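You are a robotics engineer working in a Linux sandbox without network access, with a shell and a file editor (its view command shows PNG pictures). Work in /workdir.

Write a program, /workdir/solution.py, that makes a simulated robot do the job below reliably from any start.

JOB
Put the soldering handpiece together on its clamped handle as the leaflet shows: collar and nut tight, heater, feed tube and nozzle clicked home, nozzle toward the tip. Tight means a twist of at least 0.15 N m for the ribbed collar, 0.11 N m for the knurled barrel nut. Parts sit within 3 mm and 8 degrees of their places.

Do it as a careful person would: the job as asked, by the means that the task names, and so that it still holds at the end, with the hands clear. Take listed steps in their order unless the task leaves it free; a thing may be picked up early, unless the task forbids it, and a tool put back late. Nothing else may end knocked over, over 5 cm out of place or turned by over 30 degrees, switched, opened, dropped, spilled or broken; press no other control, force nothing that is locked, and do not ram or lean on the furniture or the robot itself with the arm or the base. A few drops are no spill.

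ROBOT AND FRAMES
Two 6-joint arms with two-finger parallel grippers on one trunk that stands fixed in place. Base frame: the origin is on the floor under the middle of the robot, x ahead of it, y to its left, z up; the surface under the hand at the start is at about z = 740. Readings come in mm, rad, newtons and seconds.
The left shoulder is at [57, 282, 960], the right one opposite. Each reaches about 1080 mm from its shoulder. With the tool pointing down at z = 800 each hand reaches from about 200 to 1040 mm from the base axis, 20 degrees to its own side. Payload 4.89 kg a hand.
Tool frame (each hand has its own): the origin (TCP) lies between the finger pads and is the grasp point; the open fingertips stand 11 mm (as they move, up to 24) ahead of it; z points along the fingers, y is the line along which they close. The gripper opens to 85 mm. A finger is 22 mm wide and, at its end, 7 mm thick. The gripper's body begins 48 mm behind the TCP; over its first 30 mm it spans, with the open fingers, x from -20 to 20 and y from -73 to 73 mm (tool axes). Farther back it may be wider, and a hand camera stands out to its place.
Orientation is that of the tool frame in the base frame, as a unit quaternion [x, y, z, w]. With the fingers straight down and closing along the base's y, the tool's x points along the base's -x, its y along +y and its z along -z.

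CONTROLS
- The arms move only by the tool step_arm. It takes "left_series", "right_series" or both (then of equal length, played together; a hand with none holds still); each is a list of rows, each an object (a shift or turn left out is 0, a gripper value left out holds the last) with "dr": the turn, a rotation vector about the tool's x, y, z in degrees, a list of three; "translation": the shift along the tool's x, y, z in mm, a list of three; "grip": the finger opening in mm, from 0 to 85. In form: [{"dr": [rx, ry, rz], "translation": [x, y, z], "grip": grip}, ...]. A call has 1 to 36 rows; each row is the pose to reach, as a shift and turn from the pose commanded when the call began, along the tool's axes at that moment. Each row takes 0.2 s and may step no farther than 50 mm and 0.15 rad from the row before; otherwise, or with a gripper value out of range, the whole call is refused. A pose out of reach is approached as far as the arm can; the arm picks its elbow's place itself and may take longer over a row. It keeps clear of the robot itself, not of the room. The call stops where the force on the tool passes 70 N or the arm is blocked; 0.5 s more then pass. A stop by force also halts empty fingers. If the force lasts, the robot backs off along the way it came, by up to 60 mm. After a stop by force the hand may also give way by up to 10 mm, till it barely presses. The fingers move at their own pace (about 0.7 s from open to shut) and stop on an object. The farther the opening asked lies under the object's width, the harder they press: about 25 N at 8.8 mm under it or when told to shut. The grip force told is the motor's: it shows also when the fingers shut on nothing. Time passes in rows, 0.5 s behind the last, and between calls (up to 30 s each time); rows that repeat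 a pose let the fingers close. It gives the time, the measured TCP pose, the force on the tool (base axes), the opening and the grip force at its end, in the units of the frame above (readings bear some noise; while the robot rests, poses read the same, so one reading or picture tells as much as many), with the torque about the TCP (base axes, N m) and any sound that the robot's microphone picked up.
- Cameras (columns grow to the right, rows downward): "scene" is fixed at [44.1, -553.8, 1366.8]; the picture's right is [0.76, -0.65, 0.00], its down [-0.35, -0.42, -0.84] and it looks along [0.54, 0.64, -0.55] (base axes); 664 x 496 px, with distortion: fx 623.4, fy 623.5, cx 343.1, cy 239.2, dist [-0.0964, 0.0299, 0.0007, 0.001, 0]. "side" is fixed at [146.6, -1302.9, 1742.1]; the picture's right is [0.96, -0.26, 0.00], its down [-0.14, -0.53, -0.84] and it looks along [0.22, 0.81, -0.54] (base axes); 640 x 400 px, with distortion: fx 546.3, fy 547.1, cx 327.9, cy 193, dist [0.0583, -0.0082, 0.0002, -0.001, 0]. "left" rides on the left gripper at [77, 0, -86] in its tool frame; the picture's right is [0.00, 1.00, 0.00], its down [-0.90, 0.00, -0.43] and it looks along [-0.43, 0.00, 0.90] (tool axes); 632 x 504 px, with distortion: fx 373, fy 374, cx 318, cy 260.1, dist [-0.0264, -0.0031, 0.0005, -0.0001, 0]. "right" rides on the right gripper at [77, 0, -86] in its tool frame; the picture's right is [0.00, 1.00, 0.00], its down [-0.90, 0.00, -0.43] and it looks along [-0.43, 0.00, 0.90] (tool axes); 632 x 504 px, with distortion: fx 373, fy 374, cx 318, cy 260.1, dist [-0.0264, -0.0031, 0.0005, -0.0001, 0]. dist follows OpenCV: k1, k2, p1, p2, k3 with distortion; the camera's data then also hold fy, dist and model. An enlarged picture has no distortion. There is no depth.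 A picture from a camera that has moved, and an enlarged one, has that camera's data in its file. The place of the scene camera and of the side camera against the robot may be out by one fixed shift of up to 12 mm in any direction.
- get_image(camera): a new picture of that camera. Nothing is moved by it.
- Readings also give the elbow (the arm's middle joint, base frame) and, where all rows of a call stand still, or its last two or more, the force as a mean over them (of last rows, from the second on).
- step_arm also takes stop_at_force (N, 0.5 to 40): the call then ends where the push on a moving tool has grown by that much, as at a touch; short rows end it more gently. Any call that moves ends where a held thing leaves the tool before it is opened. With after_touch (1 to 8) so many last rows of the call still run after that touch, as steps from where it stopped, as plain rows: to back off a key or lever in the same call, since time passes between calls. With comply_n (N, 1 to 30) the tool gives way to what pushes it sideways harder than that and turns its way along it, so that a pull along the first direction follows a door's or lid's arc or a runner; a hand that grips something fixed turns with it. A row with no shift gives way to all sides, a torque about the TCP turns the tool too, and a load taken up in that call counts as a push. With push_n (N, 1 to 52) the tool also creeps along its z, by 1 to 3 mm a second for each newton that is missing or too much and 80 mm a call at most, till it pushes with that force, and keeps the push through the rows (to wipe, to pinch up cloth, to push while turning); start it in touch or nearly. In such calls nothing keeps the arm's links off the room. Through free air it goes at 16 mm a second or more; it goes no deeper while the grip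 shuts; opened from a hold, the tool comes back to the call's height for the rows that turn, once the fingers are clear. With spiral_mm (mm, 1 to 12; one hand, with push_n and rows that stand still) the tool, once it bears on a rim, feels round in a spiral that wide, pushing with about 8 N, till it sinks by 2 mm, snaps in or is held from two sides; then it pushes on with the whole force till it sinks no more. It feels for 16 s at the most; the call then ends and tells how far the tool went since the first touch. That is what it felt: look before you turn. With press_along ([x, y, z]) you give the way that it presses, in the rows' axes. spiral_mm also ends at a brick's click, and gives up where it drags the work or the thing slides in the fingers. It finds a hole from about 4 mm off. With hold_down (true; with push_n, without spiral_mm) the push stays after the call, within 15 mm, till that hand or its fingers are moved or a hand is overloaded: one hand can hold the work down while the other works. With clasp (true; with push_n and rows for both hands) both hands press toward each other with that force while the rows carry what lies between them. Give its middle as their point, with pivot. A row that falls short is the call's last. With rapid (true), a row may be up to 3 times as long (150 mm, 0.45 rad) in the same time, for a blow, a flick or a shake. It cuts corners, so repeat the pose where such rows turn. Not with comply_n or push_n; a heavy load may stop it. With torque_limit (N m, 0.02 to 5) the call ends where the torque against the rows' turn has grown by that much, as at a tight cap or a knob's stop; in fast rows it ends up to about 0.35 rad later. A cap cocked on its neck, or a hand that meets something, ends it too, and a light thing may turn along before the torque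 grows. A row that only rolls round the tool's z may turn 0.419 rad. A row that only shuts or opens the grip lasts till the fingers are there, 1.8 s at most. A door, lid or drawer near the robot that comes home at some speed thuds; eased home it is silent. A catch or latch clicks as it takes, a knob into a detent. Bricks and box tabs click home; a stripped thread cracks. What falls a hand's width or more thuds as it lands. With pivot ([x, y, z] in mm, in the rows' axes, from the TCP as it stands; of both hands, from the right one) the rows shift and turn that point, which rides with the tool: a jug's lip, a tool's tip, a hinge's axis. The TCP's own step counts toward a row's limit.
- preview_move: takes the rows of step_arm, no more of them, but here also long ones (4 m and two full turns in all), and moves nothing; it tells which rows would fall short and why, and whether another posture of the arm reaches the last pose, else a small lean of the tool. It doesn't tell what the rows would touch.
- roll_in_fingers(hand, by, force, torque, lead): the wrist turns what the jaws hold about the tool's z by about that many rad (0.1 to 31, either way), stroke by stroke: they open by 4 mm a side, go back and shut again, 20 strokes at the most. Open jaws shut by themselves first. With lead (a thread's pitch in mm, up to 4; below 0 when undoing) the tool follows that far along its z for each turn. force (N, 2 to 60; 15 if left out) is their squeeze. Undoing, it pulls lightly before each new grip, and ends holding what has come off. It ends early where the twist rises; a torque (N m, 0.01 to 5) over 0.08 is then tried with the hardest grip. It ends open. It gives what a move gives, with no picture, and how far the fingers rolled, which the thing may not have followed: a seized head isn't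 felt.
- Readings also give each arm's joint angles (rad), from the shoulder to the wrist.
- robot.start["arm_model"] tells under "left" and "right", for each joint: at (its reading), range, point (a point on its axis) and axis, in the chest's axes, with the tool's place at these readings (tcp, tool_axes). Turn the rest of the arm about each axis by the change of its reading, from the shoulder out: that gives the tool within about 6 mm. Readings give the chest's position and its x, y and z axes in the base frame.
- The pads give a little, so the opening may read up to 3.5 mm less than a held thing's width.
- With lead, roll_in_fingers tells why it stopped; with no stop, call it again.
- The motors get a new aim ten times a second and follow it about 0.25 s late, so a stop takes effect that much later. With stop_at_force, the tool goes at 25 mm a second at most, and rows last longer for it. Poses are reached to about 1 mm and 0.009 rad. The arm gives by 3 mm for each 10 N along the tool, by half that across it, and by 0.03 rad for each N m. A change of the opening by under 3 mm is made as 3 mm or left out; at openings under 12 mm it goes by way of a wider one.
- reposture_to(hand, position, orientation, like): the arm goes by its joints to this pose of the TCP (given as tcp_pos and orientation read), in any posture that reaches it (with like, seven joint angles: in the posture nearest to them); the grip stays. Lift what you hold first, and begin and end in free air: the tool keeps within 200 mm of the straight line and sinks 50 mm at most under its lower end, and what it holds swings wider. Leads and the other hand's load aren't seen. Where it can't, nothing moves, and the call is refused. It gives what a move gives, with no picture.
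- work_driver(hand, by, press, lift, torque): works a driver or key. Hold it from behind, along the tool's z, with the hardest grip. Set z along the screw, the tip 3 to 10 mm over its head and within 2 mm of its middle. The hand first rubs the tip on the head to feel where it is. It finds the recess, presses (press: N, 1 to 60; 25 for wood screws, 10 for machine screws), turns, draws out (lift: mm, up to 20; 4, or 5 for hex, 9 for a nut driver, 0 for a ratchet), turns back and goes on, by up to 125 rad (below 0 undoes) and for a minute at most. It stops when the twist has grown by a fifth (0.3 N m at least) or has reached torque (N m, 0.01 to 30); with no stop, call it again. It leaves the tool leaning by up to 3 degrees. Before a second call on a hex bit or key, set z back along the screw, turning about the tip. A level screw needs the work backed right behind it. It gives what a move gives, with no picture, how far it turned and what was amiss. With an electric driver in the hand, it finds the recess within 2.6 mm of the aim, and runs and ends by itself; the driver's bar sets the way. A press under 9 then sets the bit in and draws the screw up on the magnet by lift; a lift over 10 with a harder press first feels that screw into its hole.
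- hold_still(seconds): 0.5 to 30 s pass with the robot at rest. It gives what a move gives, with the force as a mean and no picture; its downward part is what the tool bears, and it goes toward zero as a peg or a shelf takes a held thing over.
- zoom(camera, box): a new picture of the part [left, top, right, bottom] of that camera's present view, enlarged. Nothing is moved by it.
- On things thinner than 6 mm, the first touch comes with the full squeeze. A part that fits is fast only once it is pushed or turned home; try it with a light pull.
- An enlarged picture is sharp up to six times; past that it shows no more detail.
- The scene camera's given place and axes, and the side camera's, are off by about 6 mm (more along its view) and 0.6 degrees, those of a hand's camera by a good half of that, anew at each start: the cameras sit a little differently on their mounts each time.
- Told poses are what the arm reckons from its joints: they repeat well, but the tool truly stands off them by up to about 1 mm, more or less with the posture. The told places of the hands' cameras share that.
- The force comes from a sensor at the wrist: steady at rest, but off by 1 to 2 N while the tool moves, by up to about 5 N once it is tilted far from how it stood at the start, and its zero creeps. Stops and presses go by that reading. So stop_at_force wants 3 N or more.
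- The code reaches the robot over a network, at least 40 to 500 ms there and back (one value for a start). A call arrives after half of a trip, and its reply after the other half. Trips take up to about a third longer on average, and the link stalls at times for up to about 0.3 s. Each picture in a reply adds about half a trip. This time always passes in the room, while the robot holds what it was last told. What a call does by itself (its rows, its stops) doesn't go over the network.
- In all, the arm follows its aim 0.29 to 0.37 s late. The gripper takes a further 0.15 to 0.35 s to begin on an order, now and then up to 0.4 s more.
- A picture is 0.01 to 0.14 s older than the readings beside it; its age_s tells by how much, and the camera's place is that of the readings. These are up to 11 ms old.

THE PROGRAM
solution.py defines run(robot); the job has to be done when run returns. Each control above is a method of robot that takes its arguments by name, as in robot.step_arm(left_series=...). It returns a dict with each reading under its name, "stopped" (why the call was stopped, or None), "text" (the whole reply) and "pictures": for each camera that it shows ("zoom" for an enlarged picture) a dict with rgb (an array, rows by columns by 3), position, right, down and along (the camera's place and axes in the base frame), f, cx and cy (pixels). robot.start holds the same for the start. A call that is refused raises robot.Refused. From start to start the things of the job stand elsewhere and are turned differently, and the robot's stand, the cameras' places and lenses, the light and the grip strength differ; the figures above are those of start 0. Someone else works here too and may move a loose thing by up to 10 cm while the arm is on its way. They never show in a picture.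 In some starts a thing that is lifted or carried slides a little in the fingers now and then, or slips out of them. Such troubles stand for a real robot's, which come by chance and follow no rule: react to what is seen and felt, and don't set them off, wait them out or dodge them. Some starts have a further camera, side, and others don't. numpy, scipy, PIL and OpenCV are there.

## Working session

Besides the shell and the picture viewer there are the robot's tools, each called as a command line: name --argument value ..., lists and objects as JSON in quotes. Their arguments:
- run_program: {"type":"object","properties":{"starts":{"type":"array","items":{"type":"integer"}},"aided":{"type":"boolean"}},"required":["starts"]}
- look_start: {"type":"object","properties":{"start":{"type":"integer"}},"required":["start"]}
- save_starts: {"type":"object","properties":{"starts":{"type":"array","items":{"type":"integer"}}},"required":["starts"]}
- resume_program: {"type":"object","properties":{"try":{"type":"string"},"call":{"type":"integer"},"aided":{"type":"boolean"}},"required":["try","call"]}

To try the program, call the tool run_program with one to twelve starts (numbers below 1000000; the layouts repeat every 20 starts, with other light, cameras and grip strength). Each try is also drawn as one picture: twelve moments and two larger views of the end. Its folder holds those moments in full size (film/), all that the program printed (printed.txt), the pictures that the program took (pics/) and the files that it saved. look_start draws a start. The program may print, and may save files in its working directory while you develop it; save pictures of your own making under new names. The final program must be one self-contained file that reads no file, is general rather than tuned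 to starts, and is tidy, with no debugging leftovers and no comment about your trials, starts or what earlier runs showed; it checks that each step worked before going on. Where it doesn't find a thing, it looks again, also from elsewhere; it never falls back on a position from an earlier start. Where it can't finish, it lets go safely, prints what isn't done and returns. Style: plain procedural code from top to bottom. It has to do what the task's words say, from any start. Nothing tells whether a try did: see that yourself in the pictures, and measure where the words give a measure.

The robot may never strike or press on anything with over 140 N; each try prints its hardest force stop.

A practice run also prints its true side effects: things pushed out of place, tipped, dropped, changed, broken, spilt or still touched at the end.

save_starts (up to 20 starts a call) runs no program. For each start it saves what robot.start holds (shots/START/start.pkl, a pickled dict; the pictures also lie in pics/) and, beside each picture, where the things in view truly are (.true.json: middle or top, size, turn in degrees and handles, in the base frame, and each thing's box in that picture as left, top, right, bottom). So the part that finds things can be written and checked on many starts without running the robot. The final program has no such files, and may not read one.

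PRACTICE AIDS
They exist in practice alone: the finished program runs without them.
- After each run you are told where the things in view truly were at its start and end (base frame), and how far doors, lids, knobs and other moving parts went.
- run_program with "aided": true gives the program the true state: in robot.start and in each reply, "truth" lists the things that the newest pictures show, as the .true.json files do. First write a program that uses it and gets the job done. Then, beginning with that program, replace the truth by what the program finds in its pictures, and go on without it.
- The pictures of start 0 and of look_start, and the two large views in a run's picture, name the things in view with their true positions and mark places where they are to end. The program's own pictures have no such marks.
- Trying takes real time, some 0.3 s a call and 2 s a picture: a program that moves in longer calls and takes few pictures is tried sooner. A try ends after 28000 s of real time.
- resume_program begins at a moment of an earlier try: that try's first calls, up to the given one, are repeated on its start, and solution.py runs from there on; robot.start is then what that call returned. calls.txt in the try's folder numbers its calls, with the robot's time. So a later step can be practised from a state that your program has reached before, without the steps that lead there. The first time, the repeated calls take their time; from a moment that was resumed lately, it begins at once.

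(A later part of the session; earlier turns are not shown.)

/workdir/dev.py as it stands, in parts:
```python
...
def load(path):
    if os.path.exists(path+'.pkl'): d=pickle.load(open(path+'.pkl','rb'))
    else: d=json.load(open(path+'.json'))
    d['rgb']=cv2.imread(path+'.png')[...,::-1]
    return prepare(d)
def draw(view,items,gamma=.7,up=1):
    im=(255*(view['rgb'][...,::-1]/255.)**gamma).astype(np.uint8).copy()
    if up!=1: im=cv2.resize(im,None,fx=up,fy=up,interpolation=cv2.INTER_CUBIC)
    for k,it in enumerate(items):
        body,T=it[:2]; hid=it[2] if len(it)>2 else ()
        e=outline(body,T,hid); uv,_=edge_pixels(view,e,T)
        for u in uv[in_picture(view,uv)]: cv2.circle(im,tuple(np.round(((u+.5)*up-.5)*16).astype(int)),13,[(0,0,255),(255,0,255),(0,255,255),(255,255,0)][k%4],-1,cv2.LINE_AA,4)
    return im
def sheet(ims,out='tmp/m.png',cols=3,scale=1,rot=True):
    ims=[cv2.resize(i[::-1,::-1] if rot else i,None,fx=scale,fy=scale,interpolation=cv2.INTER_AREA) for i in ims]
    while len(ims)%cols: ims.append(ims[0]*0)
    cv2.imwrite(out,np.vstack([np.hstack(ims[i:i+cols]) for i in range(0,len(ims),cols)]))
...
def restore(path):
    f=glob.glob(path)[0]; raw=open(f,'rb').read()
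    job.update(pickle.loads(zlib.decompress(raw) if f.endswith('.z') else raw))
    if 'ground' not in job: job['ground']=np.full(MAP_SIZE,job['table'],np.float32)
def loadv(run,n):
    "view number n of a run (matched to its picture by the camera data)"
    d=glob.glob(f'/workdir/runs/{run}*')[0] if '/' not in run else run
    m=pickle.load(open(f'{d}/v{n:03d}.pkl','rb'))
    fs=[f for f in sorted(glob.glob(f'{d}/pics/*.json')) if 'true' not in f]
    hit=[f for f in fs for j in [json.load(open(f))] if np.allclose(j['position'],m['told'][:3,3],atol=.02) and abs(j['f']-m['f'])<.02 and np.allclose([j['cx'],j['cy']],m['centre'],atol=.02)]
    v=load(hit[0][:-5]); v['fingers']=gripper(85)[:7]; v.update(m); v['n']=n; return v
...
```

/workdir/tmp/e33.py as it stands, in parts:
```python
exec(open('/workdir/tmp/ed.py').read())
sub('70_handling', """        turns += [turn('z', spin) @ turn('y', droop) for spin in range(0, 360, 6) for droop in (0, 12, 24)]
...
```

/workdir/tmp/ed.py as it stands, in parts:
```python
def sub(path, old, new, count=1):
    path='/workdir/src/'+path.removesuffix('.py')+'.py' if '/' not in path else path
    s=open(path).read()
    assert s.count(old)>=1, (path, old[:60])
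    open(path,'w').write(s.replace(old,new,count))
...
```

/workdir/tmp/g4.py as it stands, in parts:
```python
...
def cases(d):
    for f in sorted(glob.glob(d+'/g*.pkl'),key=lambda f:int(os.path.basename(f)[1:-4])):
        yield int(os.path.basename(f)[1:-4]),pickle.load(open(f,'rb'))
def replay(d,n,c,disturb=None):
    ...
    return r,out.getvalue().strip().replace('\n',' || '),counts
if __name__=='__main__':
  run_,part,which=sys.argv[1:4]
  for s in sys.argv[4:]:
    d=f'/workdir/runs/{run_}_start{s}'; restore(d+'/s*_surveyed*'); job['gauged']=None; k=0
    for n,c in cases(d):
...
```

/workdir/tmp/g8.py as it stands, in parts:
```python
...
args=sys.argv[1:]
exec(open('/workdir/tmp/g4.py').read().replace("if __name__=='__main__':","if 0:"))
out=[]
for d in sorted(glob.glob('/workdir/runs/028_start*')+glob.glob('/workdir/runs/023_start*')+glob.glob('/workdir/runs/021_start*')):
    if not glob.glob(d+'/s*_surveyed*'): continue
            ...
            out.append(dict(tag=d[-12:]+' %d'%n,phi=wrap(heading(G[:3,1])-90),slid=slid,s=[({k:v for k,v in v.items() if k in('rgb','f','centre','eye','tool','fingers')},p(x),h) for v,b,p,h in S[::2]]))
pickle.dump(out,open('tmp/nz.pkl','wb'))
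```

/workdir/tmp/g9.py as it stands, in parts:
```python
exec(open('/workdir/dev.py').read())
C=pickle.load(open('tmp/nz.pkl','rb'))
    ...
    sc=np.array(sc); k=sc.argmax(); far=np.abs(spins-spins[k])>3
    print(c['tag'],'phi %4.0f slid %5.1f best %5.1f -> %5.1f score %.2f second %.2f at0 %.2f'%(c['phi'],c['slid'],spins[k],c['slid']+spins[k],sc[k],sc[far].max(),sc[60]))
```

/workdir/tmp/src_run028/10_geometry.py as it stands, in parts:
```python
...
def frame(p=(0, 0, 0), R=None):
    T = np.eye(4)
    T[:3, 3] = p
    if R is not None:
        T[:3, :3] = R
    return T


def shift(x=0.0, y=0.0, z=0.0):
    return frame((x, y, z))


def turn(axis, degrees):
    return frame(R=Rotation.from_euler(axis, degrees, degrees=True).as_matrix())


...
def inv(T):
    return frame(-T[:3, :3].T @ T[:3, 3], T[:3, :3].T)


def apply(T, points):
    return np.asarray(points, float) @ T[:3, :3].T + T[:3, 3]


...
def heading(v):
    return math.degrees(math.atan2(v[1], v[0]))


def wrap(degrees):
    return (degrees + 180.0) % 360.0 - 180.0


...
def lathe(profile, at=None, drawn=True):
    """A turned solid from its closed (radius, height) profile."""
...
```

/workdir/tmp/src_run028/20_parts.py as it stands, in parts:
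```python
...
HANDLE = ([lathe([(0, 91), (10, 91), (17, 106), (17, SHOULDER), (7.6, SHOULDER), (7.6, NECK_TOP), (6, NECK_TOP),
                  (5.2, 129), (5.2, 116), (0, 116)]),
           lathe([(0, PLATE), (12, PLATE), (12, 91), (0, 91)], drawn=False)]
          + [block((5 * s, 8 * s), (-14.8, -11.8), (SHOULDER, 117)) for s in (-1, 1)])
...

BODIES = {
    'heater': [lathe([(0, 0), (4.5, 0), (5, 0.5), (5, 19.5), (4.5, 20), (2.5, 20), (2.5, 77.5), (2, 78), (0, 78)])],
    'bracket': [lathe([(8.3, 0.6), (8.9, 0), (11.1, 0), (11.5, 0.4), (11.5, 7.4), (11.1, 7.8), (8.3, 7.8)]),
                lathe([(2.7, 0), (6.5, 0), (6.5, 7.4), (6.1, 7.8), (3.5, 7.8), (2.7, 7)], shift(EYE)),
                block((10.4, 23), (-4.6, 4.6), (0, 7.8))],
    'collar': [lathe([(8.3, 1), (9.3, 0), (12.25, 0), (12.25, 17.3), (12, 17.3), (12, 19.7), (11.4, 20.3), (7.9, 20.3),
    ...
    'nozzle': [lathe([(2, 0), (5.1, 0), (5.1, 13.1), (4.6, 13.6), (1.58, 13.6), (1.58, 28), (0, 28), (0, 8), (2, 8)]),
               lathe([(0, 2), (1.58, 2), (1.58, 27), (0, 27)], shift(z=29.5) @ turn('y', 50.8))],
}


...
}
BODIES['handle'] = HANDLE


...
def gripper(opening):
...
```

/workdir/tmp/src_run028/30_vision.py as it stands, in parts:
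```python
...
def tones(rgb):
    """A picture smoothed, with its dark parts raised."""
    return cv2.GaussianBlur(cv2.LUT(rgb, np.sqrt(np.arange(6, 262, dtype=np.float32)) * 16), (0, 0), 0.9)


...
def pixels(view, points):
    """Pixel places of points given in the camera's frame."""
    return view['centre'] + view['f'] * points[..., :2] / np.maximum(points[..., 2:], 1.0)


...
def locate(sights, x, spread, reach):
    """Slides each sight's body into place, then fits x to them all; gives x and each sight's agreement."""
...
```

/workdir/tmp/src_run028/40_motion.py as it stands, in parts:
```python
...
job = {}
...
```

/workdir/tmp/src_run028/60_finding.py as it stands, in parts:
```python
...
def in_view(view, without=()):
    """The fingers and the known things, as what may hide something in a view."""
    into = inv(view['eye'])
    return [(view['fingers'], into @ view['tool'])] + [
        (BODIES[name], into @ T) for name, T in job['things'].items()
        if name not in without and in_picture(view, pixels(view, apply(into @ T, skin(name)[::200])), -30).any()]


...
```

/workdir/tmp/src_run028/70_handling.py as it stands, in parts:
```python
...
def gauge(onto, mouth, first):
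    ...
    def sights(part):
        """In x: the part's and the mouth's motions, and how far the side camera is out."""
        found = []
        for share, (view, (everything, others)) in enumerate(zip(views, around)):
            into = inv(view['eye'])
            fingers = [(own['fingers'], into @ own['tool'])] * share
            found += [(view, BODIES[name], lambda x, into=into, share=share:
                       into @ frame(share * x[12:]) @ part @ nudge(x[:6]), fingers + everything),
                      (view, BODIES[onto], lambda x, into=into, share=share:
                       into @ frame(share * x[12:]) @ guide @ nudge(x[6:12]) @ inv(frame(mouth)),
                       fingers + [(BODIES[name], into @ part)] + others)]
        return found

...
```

```bash
cd /workdir; cat > tmp/g10.py <<'E'
exec(open('/workdir/dev.py').read())
import sys
C=pickle.load(open('tmp/nz.pkl','rb')); ims=[]
for c in C:
    if not any(a in c['tag'] for a in sys.argv[1:]): continue
    v,T,h=c['s'][0]; v['tone']=tones(v['rgb'])
    im=draw(v,[(BODIES['nozzle'],T),(BODIES['nozzle'][1:],T@turn('z',-c['slid']))])
    raw=draw(v,[])
    u=pixels(v,apply(T,(0,0,20))).astype(int)
    def crop(i):
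        i=cv2.copyMakeBorder(i,200,200,200,200,0); i=i[u[1]+200-130:u[1]+200+130,u[0]+200-110:u[0]+200+110][::-1,::-1].copy()
        i=cv2.resize(i,None,fx=1.4,fy=1.4,interpolation=cv2.INTER_CUBIC); cv2.putText(i,c['tag'][-8:],(3,14),0,.5,(0,255,255),1); return i
    ims+=[crop(raw),crop(im)]
sheet(ims,cols=6,rot=False)
E
./py tmp/g10.py "89 773" "89 808" "101 428" "111 380" "111 434" "112 384" "112 424" "84 612" "107 433"
```

```text
(no output)
```

View /workdir/tmp/m.png

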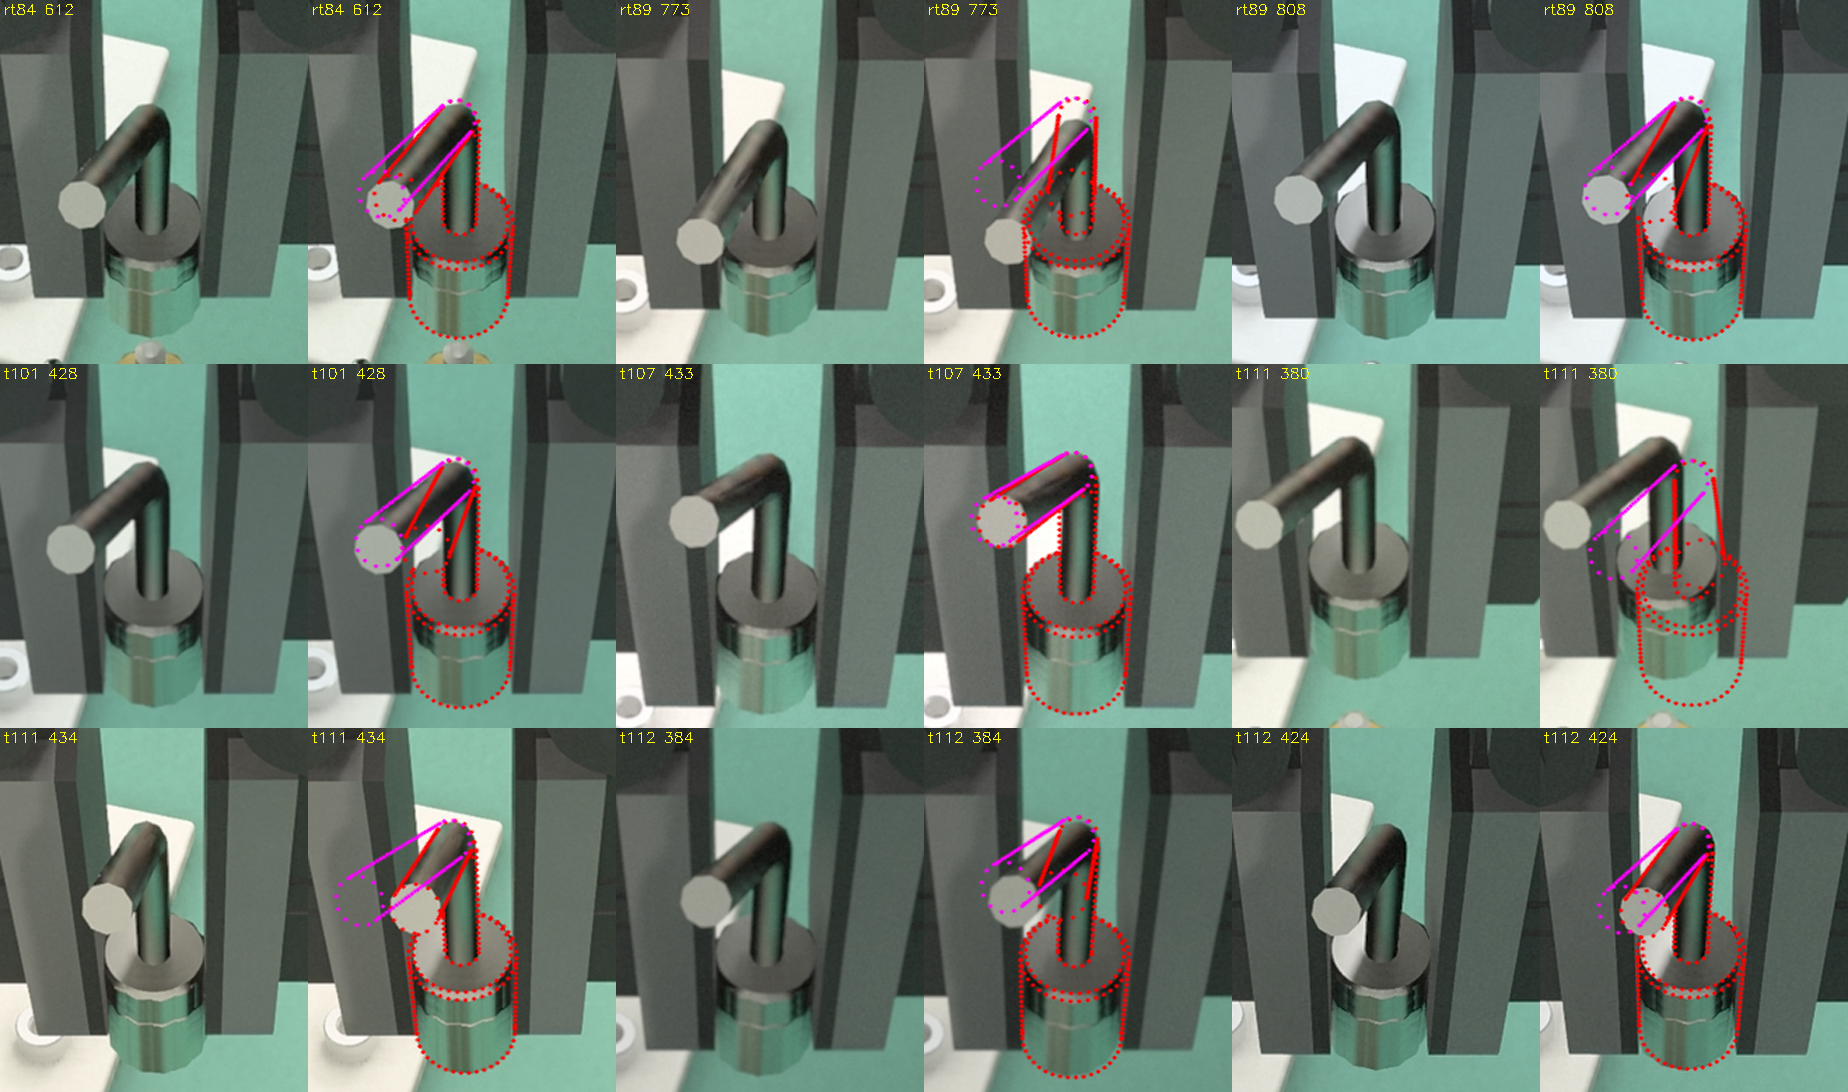

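```bash
cd /workdir; cat > tmp/g11.py <<'E'
"refit the spout from the last examine views (true yaw known)"
exec(open('/workdir/dev.py').read())
truth={101:-90,102:-88,103:-92,104:-93,105:-90,106:-92,107:-92,108:-89,109:-89,110:-91,111:-92,112:-92}
res=[];ims=[]
for s,yaw in truth.items():
    d=f'/workdir/runs/028_start{s}'
    f=sorted(glob.glob(d+'/s*_carried_nozzle.pkl.z'))[-1]
    restore(f); T=job['things']['nozzle']; n=int(os.path.basename(f)[1:].split('_')[0])
    v=loadv(d,n); into=inv(v['eye'])
    T=frame(T[:3,3])@turn('z',180+yaw)
    hid=in_view(v,['nozzle'])
    hub=(v,BODIES['nozzle'][:1],lambda x:frame(x[:3]*(1,1,0))@into@T,hid)
    x,_=locate([hub],np.zeros(3),(2,2,.01),4); U=hub[2](x)
    body=[lathe([(0, -25), (1.58, -25), (1.58, 0), (0, 0)])]
    end0=apply(shift(z=29.5)@turn('y',50.8),(0,0,27))
    sp=(v,body,lambda y:U@shift(end0[0]+y[0],0,end0[2]+y[1])@turn('y',50.8+y[2]),[(BODIES['nozzle'][:1],U)])
    y,sc=locate([sp],np.zeros(3),(1.5,1.5,3),3)
    e=end0+(y[0],0,y[1]); ang=50.8+y[2]
    zb=e[2]-e[0]/math.tan(math.radians(ang))
    print(s,'az %.0f'%heading(v['eye'][:3,2]),'end',e,'angle %.1f bend z %.1f len %.1f'%(ang,zb,e[0]/math.sin(math.radians(ang))),np.array(sc))
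    res.append([e[0],e[2],ang,zb])
    u=pixels(v,apply(U,(8,0,32))).astype(int)
    im=draw(v,[(BODIES['nozzle'][:1],U),(body,sp[2](y))],up=2)
    im=cv2.copyMakeBorder(im,300,300,300,300,0)[2*u[1]+300-150:2*u[1]+300+150,2*u[0]+300-150:2*u[0]+300+150]
    ims.append(im)
print(np.median(res,axis=0),end0)
sheet(ims,cols=6)
E
./py tmp/g11.py; grep -h -A12 '"nozzle' $(ls shots/*/pics/*true.json | head -1) | head -40
```

```text
101 az -57 end [21.09  0.   46.58] angle 51.0 bend z 29.5 len 27.1 [0.79]
102 az -40 end [21.17  0.   46.57] angle 51.4 bend z 29.7 len 27.1 [0.7]
103 az -62 end [21.    0.   46.68] angle 51.0 bend z 29.7 len 27.0 [0.75]
104 az -50 end [21.03  0.   46.49] angle 51.5 bend z 29.8 len 26.9 [0.65]
105 az -37 end [20.66  0.   46.84] angle 51.3 bend z 30.3 len 26.5 [0.66]
106 az -40 end [20.35  0.   45.3 ] angle 52.2 bend z 29.5 len 25.8 [0.78]
107 az -41 end [20.77  0.   46.43] angle 51.5 bend z 29.9 len 26.5 [0.8]
108 az 43 end [20.88  0.   46.4 ] angle 51.7 bend z 29.9 len 26.6 [0.63]
109 az -40 end [21.26  0.   46.62] angle 50.9 bend z 29.4 len 27.4 [0.84]
110 az -39 end [20.73  0.   46.67] angle 51.3 bend z 30.1 len 26.5 [0.67]
111 az 48 end [21.21  0.   46.09] angle 50.5 bend z 28.6 len 27.5 [0.66]
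112 az 50 end [21.62  0.   46.46] angle 50.2 bend z 28.4 len 28.1 [0.74]
[21.02 46.53 51.31 29.65] [20.92  0.   46.56]
```

View /workdir/tmp/m.png

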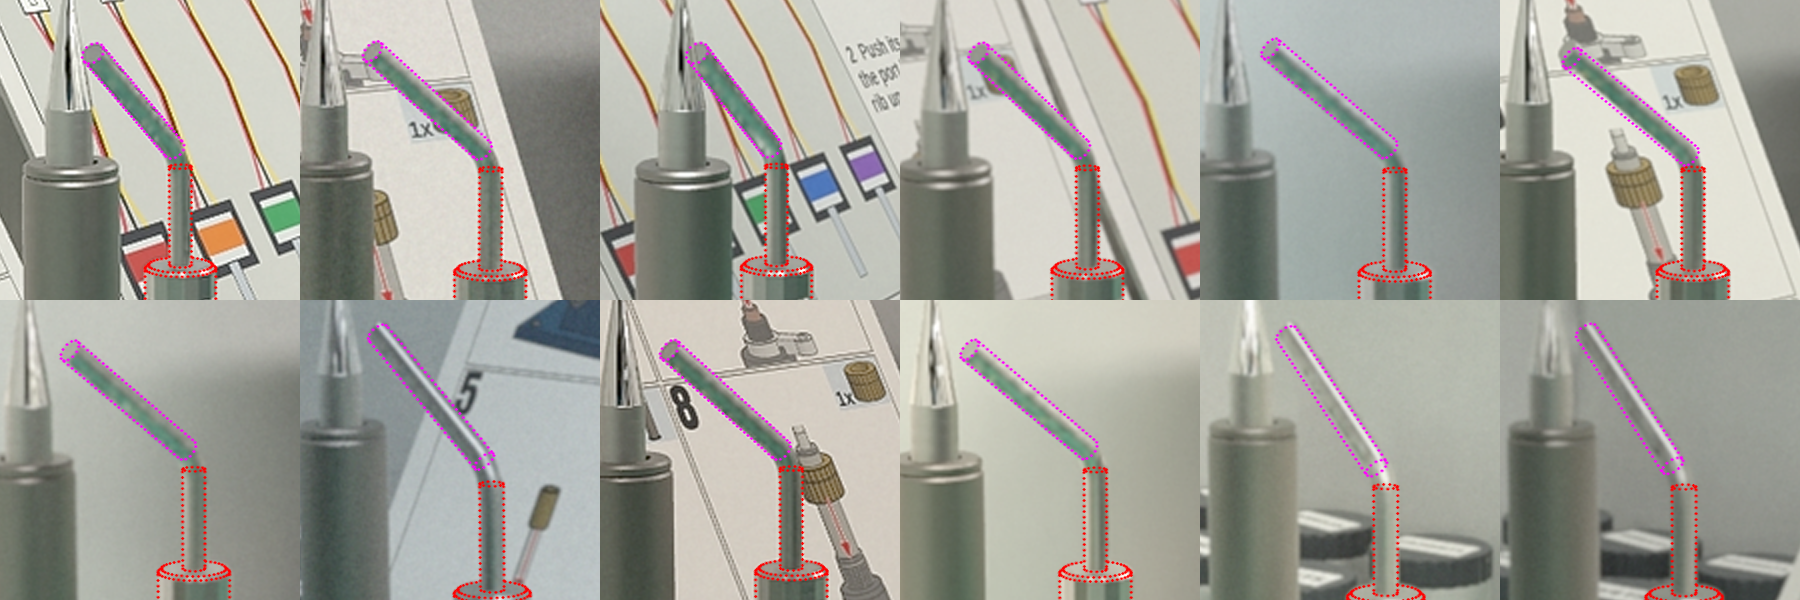

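```bash
cd /workdir; cat > tmp/e34.py <<'E'
exec(open('/workdir/tmp/ed.py').read())
sub('src/20_parts.py',"""BODIES = {
    'heater'""","""SPOUT = shift(z=29.6) @ turn('y', 51.2)
BODIES = {
    'heater'""")
sub('src/20_parts.py',"""(0, 27)], shift(z=29.5) @ turn('y', 50.8))],
}
""","""(0, 27)], SPOUT)],
    'handle': HANDLE,
}
# From close by the spout's bright end shows best how the nozzle is turned, so there it counts several times.
CLOSE_UP = dict(BODIES, nozzle=BODIES['nozzle'] + 3 * [lathe([(0, 26.9), (1.58, 26.9), (1.58, 27), (0, 27)], SPOUT)])
""")
sub('src/20_parts.py',"BODIES['handle'] = HANDLE\n","")
sub('src/70_handling.py',"found += [(view, BODIES[name], lambda x, into=into, share=share:","found += [(view, CLOSE_UP[name], lambda x, into=into, share=share:")
E
cat tmp/ed.py; ./py tmp/e34.py
cat > tmp/g7.py <<'E'
"spin found by the first nozzle gauges, for variants"
import sys
args=sys.argv[1:]
exec(open('/workdir/tmp/g4.py').read().replace("if __name__=='__main__':","if 0:"))
variant=args[0]
if 'A' in variant:
    def shroud(opening):
        S=[dict(solid, span=solid['span'] + [[-0.8], [0.8]]) for solid in gripper(round(opening))[:7]]
        return [s for k,s in enumerate(S) if k not in (2,5)]
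for d in sorted(glob.glob('/workdir/runs/028_start*')+glob.glob('/workdir/runs/023_start*')+glob.glob('/workdir/runs/021_start*')):
    if not glob.glob(d+'/s*_surveyed*'): continue
    restore(d+'/s*_surveyed*'); job['gauged']=None
    for n,c in cases(d):
        if c[3][0]=='nozzle' and c[2]:
            r,text,counts=replay(d,n,c)
            G=inv(c[3][2])
            print(d[-12:],n,'phi %4.0f'%wrap(heading(G[:3,1])-90),text[17:95],counts,flush=True)
E
(./py tmp/g7.py 0 > tmp/o0.txt 2>&1 &) ; ./py tmp/g7.py A > tmp/oA.txt 2>&1; sleep 3; paste -d'\n' tmp/o0.txt tmp/oA.txt | cut -c1-170
```

```text
def sub(path, old, new, count=1):
    path='/workdir/src/'+path.removesuffix('.py')+'.py' if '/' not in path else path
    s=open(path).read()
    assert s.count(old)>=1, (path, old[:60])
    open(path,'w').write(s.replace(old,new,count))
def cut(path, a, b, new):
    path='/workdir/src/'+path.removesuffix('.py')+'.py' if '/' not in path else path
    s=open(path).read(); i=s.index(a); j=s.index(b,i) if b else len(s)
    open(path,'w').write(s[:i]+new+s[j:])
/021_start76 376 phi  165  [0.78 0.83 0.58 0.64] slid [-0.15  0.49 -0.15] [-0.16 -0.06 -0.69] [-0.32 -0. [186, 145, 60, 128]
/021_start76 376 phi  165  [0.78 0.83 0.58 0.64] slid [-0.14  0.49 -0.17] [-0.19 -0.05 -0.64] [-0.32 -0. [189, 145, 60, 128]
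/021_start77 372 phi -165  [0.55 0.77 0.51 0.7 ] slid [-0.18 -1.08 -0.56] [ -0.59   0.16 -11.45] [-0.3   [172, 151, 81, 132]
/021_start77 372 phi -165  [0.55 0.77 0.51 0.7 ] slid [-0.18 -1.08 -0.56] [ -0.59   0.16 -11.45] [-0.3   [172, 151, 81, 132]
/021_start78 499 phi -150  [0.84 0.81 0.49 0.64] slid [-0.23 -0.41 -0.46] [-0.45  0.42 -0.72] [ 1.31 -1. [153, 185, 93, 122]
/021_start78 499 phi -150  [0.83 0.81 0.49 0.64] slid [-0.23 -0.41 -0.46] [-0.45  0.42 -0.72] [ 1.31 -1. [161, 185, 93, 122]
/021_start80 377 phi -165  [0.55 0.81 0.41 0.74] slid [-0.5  -0.78 -0.19] [ -0.45   0.2  -10.19] [-0.09  [183, 149, 87, 128]
/021_start80 377 phi -165  [0.55 0.81 0.41 0.74] slid [-0.5  -0.78 -0.19] [ -0.45   0.2  -10.19] [-0.09  [183, 149, 87, 128]
/021_start81 356 phi -165  [0.82 0.72 0.19 0.65] slid [-1.01 -1.05  0.63] [-0.36  0.46 -0.94] [-0.27 -0. [201, 166, 94, 127]
/021_start81 356 phi -165  [0.82 0.72 0.19 0.65] slid [-1.01 -1.05  0.63] [-0.36  0.46 -0.94] [-0.27 -0. [201, 166, 94, 127]
/021_start82 352 phi -165  [0.81 0.72 0.41 0.74] slid [-0.38 -1.3   0.07] [ 0.02  0.27 -0.07] [-1.65 -0. [200, 169, 91, 127]
/021_start82 352 phi -165  [0.81 0.72 0.41 0.74] slid [-0.38 -1.3   0.07] [ 0.02  0.27 -0.07] [-1.65 -0. [200, 169, 91, 127]
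/021_start83 369 phi -165  [0.81 0.84 0.53 0.75] slid [-0.83 -0.33 -0.05] [-0.2  0.4 -0.3] [0.58 0.09 0. [175, 155, 28, 125]
/021_start83 369 phi -165  [0.82 0.84 0.53 0.75] slid [-0.81 -0.33 -0.06] [-0.22  0.41 -0.26] [0.58 0.1  [187, 155, 28, 125]
/021_start84 612 phi -165  [0.8  0.81 0.62 0.71] slid [0.2  0.53 1.32] [ 0.06 -0.44 -1.96] [ 1.22 -0.36  [157, 143, 91, 124]
/021_start84 612 phi -165  [0.8  0.81 0.62 0.71] slid [0.2  0.53 1.32] [ 0.06 -0.44 -1.96] [ 1.22 -0.35  [161, 143, 91, 124]
/021_start86 606 phi -165  [0.81 0.73 0.44 0.7 ] slid [-0.31 -0.68 -0.05] [ 0.21  0.28 -0.21] [-0.74 -1. [186, 173, 70, 126]
/021_start86 606 phi -165  [0.81 0.73 0.45 0.7 ] slid [-0.29 -0.68 -0.07] [ 0.21  0.28 -0.22] [-0.74 -1. [187, 173, 70, 126]
/021_start87 407 phi -165  [0.84 0.86 0.55 0.7 ] slid [-0.59  0.67 -0.14] [-0.04  0.3   0.21] [1.4  0.13 [178, 148, 58, 126]
/021_start87 407 phi -165  [0.82 0.86 0.55 0.7 ] slid [-0.59  0.67 -0.14] [-0.04  0.3   0.2 ] [1.4  0.13 [186, 148, 58, 126]
/023_start89 773 phi -165  [0.56 0.81 0.68 0.72] slid [-1.05 -0.14  2.95] [ -0.13  -0.08 -13.27] [-0.35  [146, 151, 75, 129]
/023_start89 773 phi -165  [0.56 0.81 0.68 0.72] slid [-1.05 -0.14  2.95] [ -0.13  -0.08 -13.27] [-0.35  [146, 151, 75, 129]
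/023_start89 808 phi -165  [0.79 0.86 0.55 0.75] slid [ 0.17 -0.66  0.27] [ 0.45 -0.48 -0.36] [1.53 0.59 [186, 146, 32, 123]
/023_start89 808 phi -165  [0.79 0.86 0.55 0.75] slid [ 0.17 -0.66  0.27] [ 0.45 -0.49 -0.36] [1.53 0.59 [188, 146, 32, 123]
/023_start90 799 phi  100  [0.75 0.82 0.55 0.79] slid [ 1.23  1.6  -0.96] [-1.19  0.07  0.55] [0.95 0.1  [200, 124, 96, 121]
/023_start90 799 phi  100  [0.75 0.82 0.55 0.79] slid [ 1.23  1.6  -0.96] [-1.19  0.07  0.55] [0.95 0.1  [200, 124, 96, 121]
/023_start90 827 phi  135  [0.76 0.87 0.41 0.76] slid [ 0.05 -0.11  0.72] [ 0.33 -0.26 -0.08] [ 0.34 -0. [184, 165, 24, 120]
/023_start90 827 phi  135  [0.76 0.87 0.41 0.76] slid [ 0.05 -0.11  0.72] [ 0.33 -0.26 -0.08] [ 0.34 -0. [184, 165, 24, 120]
/023_start96 551 phi -165  [0.8  0.84 0.5  0.73] slid [-0.23  0.43 -0.21] [0.16 0.07 1.49] [0.92 1.4  0. [179, 150, 27, 126]
/023_start96 551 phi -165  [0.78 0.84 0.5  0.73] slid [-0.23  0.43 -0.21] [0.16 0.07 1.49] [0.92 1.4  0. [187, 150, 27, 126]
/023_start98 996 phi  -97  [0.68 0.79 0.51 0.75] slid [-0.12 -0.08  1.03] [ 0.3  -0.08 -0.22] [0.46 0.22 [181, 102, 112, 128]
/023_start98 996 phi  -97  [0.68 0.79 0.51 0.75] slid [-0.12 -0.08  1.03] [ 0.3  -0.08 -0.22] [0.46 0.22 [181, 102, 112, 128]
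/023_start98 1044 phi -150  [0.64 0.79 0.52 0.8 ] slid [-0.29 -1.48  1.64] [ 0.1   0.39 -1.65] [ 0.84 -0. [192, 166, 31, 126]
/023_start98 1044 phi -150  [0.64 0.79 0.52 0.8 ] slid [-0.29 -1.48  1.64] [ 0.1   0.39 -1.65] [ 0.84 -0. [192, 166, 31, 126]
028_start101 428 phi -165  [0.84 0.8  0.7  0.62] slid [0.03 1.02 0.29] [ 0.17 -0.42 -0.3 ] [0.69 2.1  0. [190, 131, 62, 128]
028_start101 428 phi -165  [0.83 0.83 0.7  0.62] slid [0.03 1.02 0.29] [ 0.17 -0.42 -0.3 ] [0.69 2.1  0. [200, 132, 62, 128]
028_start101 455 phi  -15  [0.67 0.81 0.7  0.61] slid [0.44 0.98 0.33] [ 0.18  0.12 -0.3 ] [0.87 1.16 0. [120, 223, 38, 124]
028_start101 455 phi  -15  [0.67 0.81 0.7  0.61] slid [0.44 0.98 0.33] [ 0.18  0.12 -0.3 ] [0.87 1.16 0. [120, 223, 38, 124]
028_start102 404 phi -165  [0.78 0.81 0.52 0.65] slid [-0.5   0.88  0.26] [0.19 0.09 1.44] [-0.81  0.5   [197, 163, 58, 127]
028_start102 404 phi -165  [0.79 0.81 0.52 0.65] slid [-0.5   0.88  0.27] [0.2  0.07 1.42] [-0.82  0.5   [207, 163, 57, 127]
028_start103 448 phi -128  [0.49 0.84 0.62 0.64] slid [-1.83 -0.57 -1.93] [ 4.55 -4.14 -2.87] [ 1.12 -0. [120, 152, 93, 126]
028_start103 448 phi -128  [0.49 0.84 0.62 0.64] slid [-1.83 -0.57 -1.93] [ 4.55 -4.14 -2.87] [ 1.12 -0. [120, 152, 93, 126]
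028_start104 425 phi -165  [0.83 0.82 0.65 0.74] slid [ 0.37  0.92 -0.22] [ 0.26 -0.03  1.12] [-0.16 -0. [196, 148, 58, 124]
028_start104 425 phi -165  [0.82 0.82 0.65 0.74] slid [ 0.37  0.91 -0.23] [ 0.26 -0.03  1.12] [-0.16 -0. [206, 148, 58, 124]
028_start104 455 phi  -15  [0.56 0.81 0.66 0.75] slid [-0.07  0.88  0.96] [ 0.4  -0.   -4.12] [0.34 0.1  [124, 211, 32, 124]
028_start104 455 phi  -15  [0.56 0.81 0.66 0.75] slid [-0.07  0.88  0.96] [ 0.4  -0.   -4.12] [0.34 0.1  [124, 211, 32, 124]
028_start104 492 phi  -15  [0.56 0.83 0.68 0.73] slid [0.04 0.87 1.05] [ 0.37 -0.02 -4.16] [0.23 0.07 0. [124, 208, 31, 126]
028_start104 492 phi  -15  [0.56 0.83 0.68 0.73] slid [0.04 0.87 1.05] [ 0.37 -0.02 -4.16] [0.23 0.07 0. [124, 208, 31, 126]
028_start104 523 phi  -15  [0.62 0.82 0.66 0.73] slid [-0.01  0.85  0.59] [ 0.37 -0.11 -4.22] [ 0.53 -0. [120, 210, 32, 125]
028_start104 523 phi  -15  [0.62 0.82 0.66 0.73] slid [-0.01  0.85  0.59] [ 0.37 -0.11 -4.22] [ 0.53 -0. [120, 210, 32, 125]
028_start104 550 phi  -15  [0.6  0.83 0.59 0.73] slid [0.52 0.92 0.54] [ 0.3  -0.09 10.14] [0.67 0.03 0. [124, 209, 33, 124]
028_start104 550 phi  -15  [0.6  0.83 0.59 0.73] slid [0.52 0.92 0.54] [ 0.3  -0.09 10.14] [0.67 0.03 0. [124, 209, 33, 124]
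028_start104 577 phi  -15  [0.56 0.84 0.75 0.71] slid [-0.12  0.91  1.06] [ 0.38  1.94 -4.35] [ 0.53 -0. [123, 207, 33, 126]
028_start104 577 phi  -15  [0.56 0.84 0.75 0.71] slid [-0.12  0.91  1.06] [ 0.38  1.94 -4.35] [ 0.53 -0. [123, 207, 33, 126]
028_start105 388 phi -165  [0.69 0.83 0.54 0.66] slid [ 0.02  0.15 -0.09] [ 0.02 -0.14  3.18] [ 0.62 -0. [183, 145, 91, 123]
028_start105 388 phi -165  [0.7  0.83 0.54 0.66] slid [ 0.01  0.15 -0.09] [ 0.02 -0.15  3.19] [ 0.62 -0. [189, 145, 91, 123]
028_start106 367 phi -165  [0.75 0.73 0.6  0.64] slid [-0.68 -1.12 -0.47] [-0.47  0.57 -0.82] [-0.22 -1. [200, 159, 84, 129]
028_start106 367 phi -165  [0.75 0.73 0.6  0.64] slid [-0.68 -1.12 -0.47] [-0.47  0.57 -0.82] [-0.22 -1. [200, 159, 84, 129]
028_start107 433 phi -165  [0.82 0.71 0.45 0.68] slid [-1.14 -0.53  0.09] [-0.25  0.47 -1.43] [-1.01 -0. [187, 163, 80, 128]
028_start107 433 phi -165  [0.82 0.71 0.45 0.68] slid [-1.14 -0.53  0.09] [-0.25  0.47 -1.43] [-1.01 -0. [187, 163, 80, 128]
028_start108 449 phi  165  [0.79 0.8  0.5  0.7 ] slid [-0.25 -0.5   0.37] [0.37 0.57 0.18] [ 0.02 -0.29  [179, 150, 68, 124]
028_start108 449 phi  165  [0.79 0.8  0.5  0.7 ] slid [-0.25 -0.5   0.37] [0.37 0.57 0.18] [ 0.02 -0.28  [184, 150, 68, 124]
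028_start109 526 phi -165  [0.82 0.77 0.61 0.7 ] slid [-0.31 -0.75 -0.71] [-0.07  0.29  0.05] [ 0.08 -1. [196, 166, 86, 131]
028_start109 526 phi -165  [0.82 0.77 0.61 0.7 ] slid [-0.31 -0.75 -0.71] [-0.07  0.29  0.05] [ 0.08 -1. [196, 166, 86, 131]
028_start110 423 phi -165  [0.16 0.8  0.62 0.71] slid [ 0.54 -0.11 -0.53] [-0.13  0.08 -5.43] [-0.13  1. [178, 138, 57, 126]
028_start110 423 phi -165  [0.8  0.81 0.47 0.74] slid [ 0.26  0.04 -0.93] [-0.75  0.56 -0.25] [-0.19  1. [190, 141, 60, 127]
028_start111 380 phi -165  [0.85 0.84 0.53 0.74] slid [-0.23  1.31  0.68] [ 0.18 -0.45  2.02] [ 0.83  0. [184, 141, 54, 128]
028_start111 380 phi -165  [0.68 0.84 0.46 0.75] slid [-0.11  1.31  0.37] [ 0.29 -0.59 -9.04] [ 0.85  0. [157, 141, 56, 128]
028_start111 434 phi -165  [0.81 0.82 0.43 0.76] slid [-0.76 -0.06  0.96] [-0.1   0.28 -9.86] [ 0.89 -0. [158, 168, 27, 126]
028_start111 434 phi -165  [0.81 0.82 0.43 0.76] slid [-0.76 -0.06  0.96] [-0.1   0.28 -9.86] [ 0.89 -0. [158, 168, 27, 126]
028_start112 384 phi -165  [0.5  0.8  0.57 0.75] slid [ 0.44 -1.14  0.32] [-0.4   3.46 -9.69] [ 0.37 -0. [178, 142, 79, 126]
028_start112 384 phi -165  [0.5  0.8  0.57 0.75] slid [ 0.44 -1.14  0.32] [-0.4   3.46 -9.69] [ 0.37 -0. [178, 142, 79, 126]
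028_start112 424 phi -165  [0.79 0.85 0.55 0.7 ] slid [-0.93  0.65  0.95] [-0.5   0.57 -3.91] [0.74 0.71 [150, 143, 31, 127]
028_start112 424 phi -165  [0.79 0.85 0.55 0.7 ] slid [-0.92  0.65  0.94] [-0.49  0.57 -3.91] [0.74 0.71 [151, 143, 31, 127]
```

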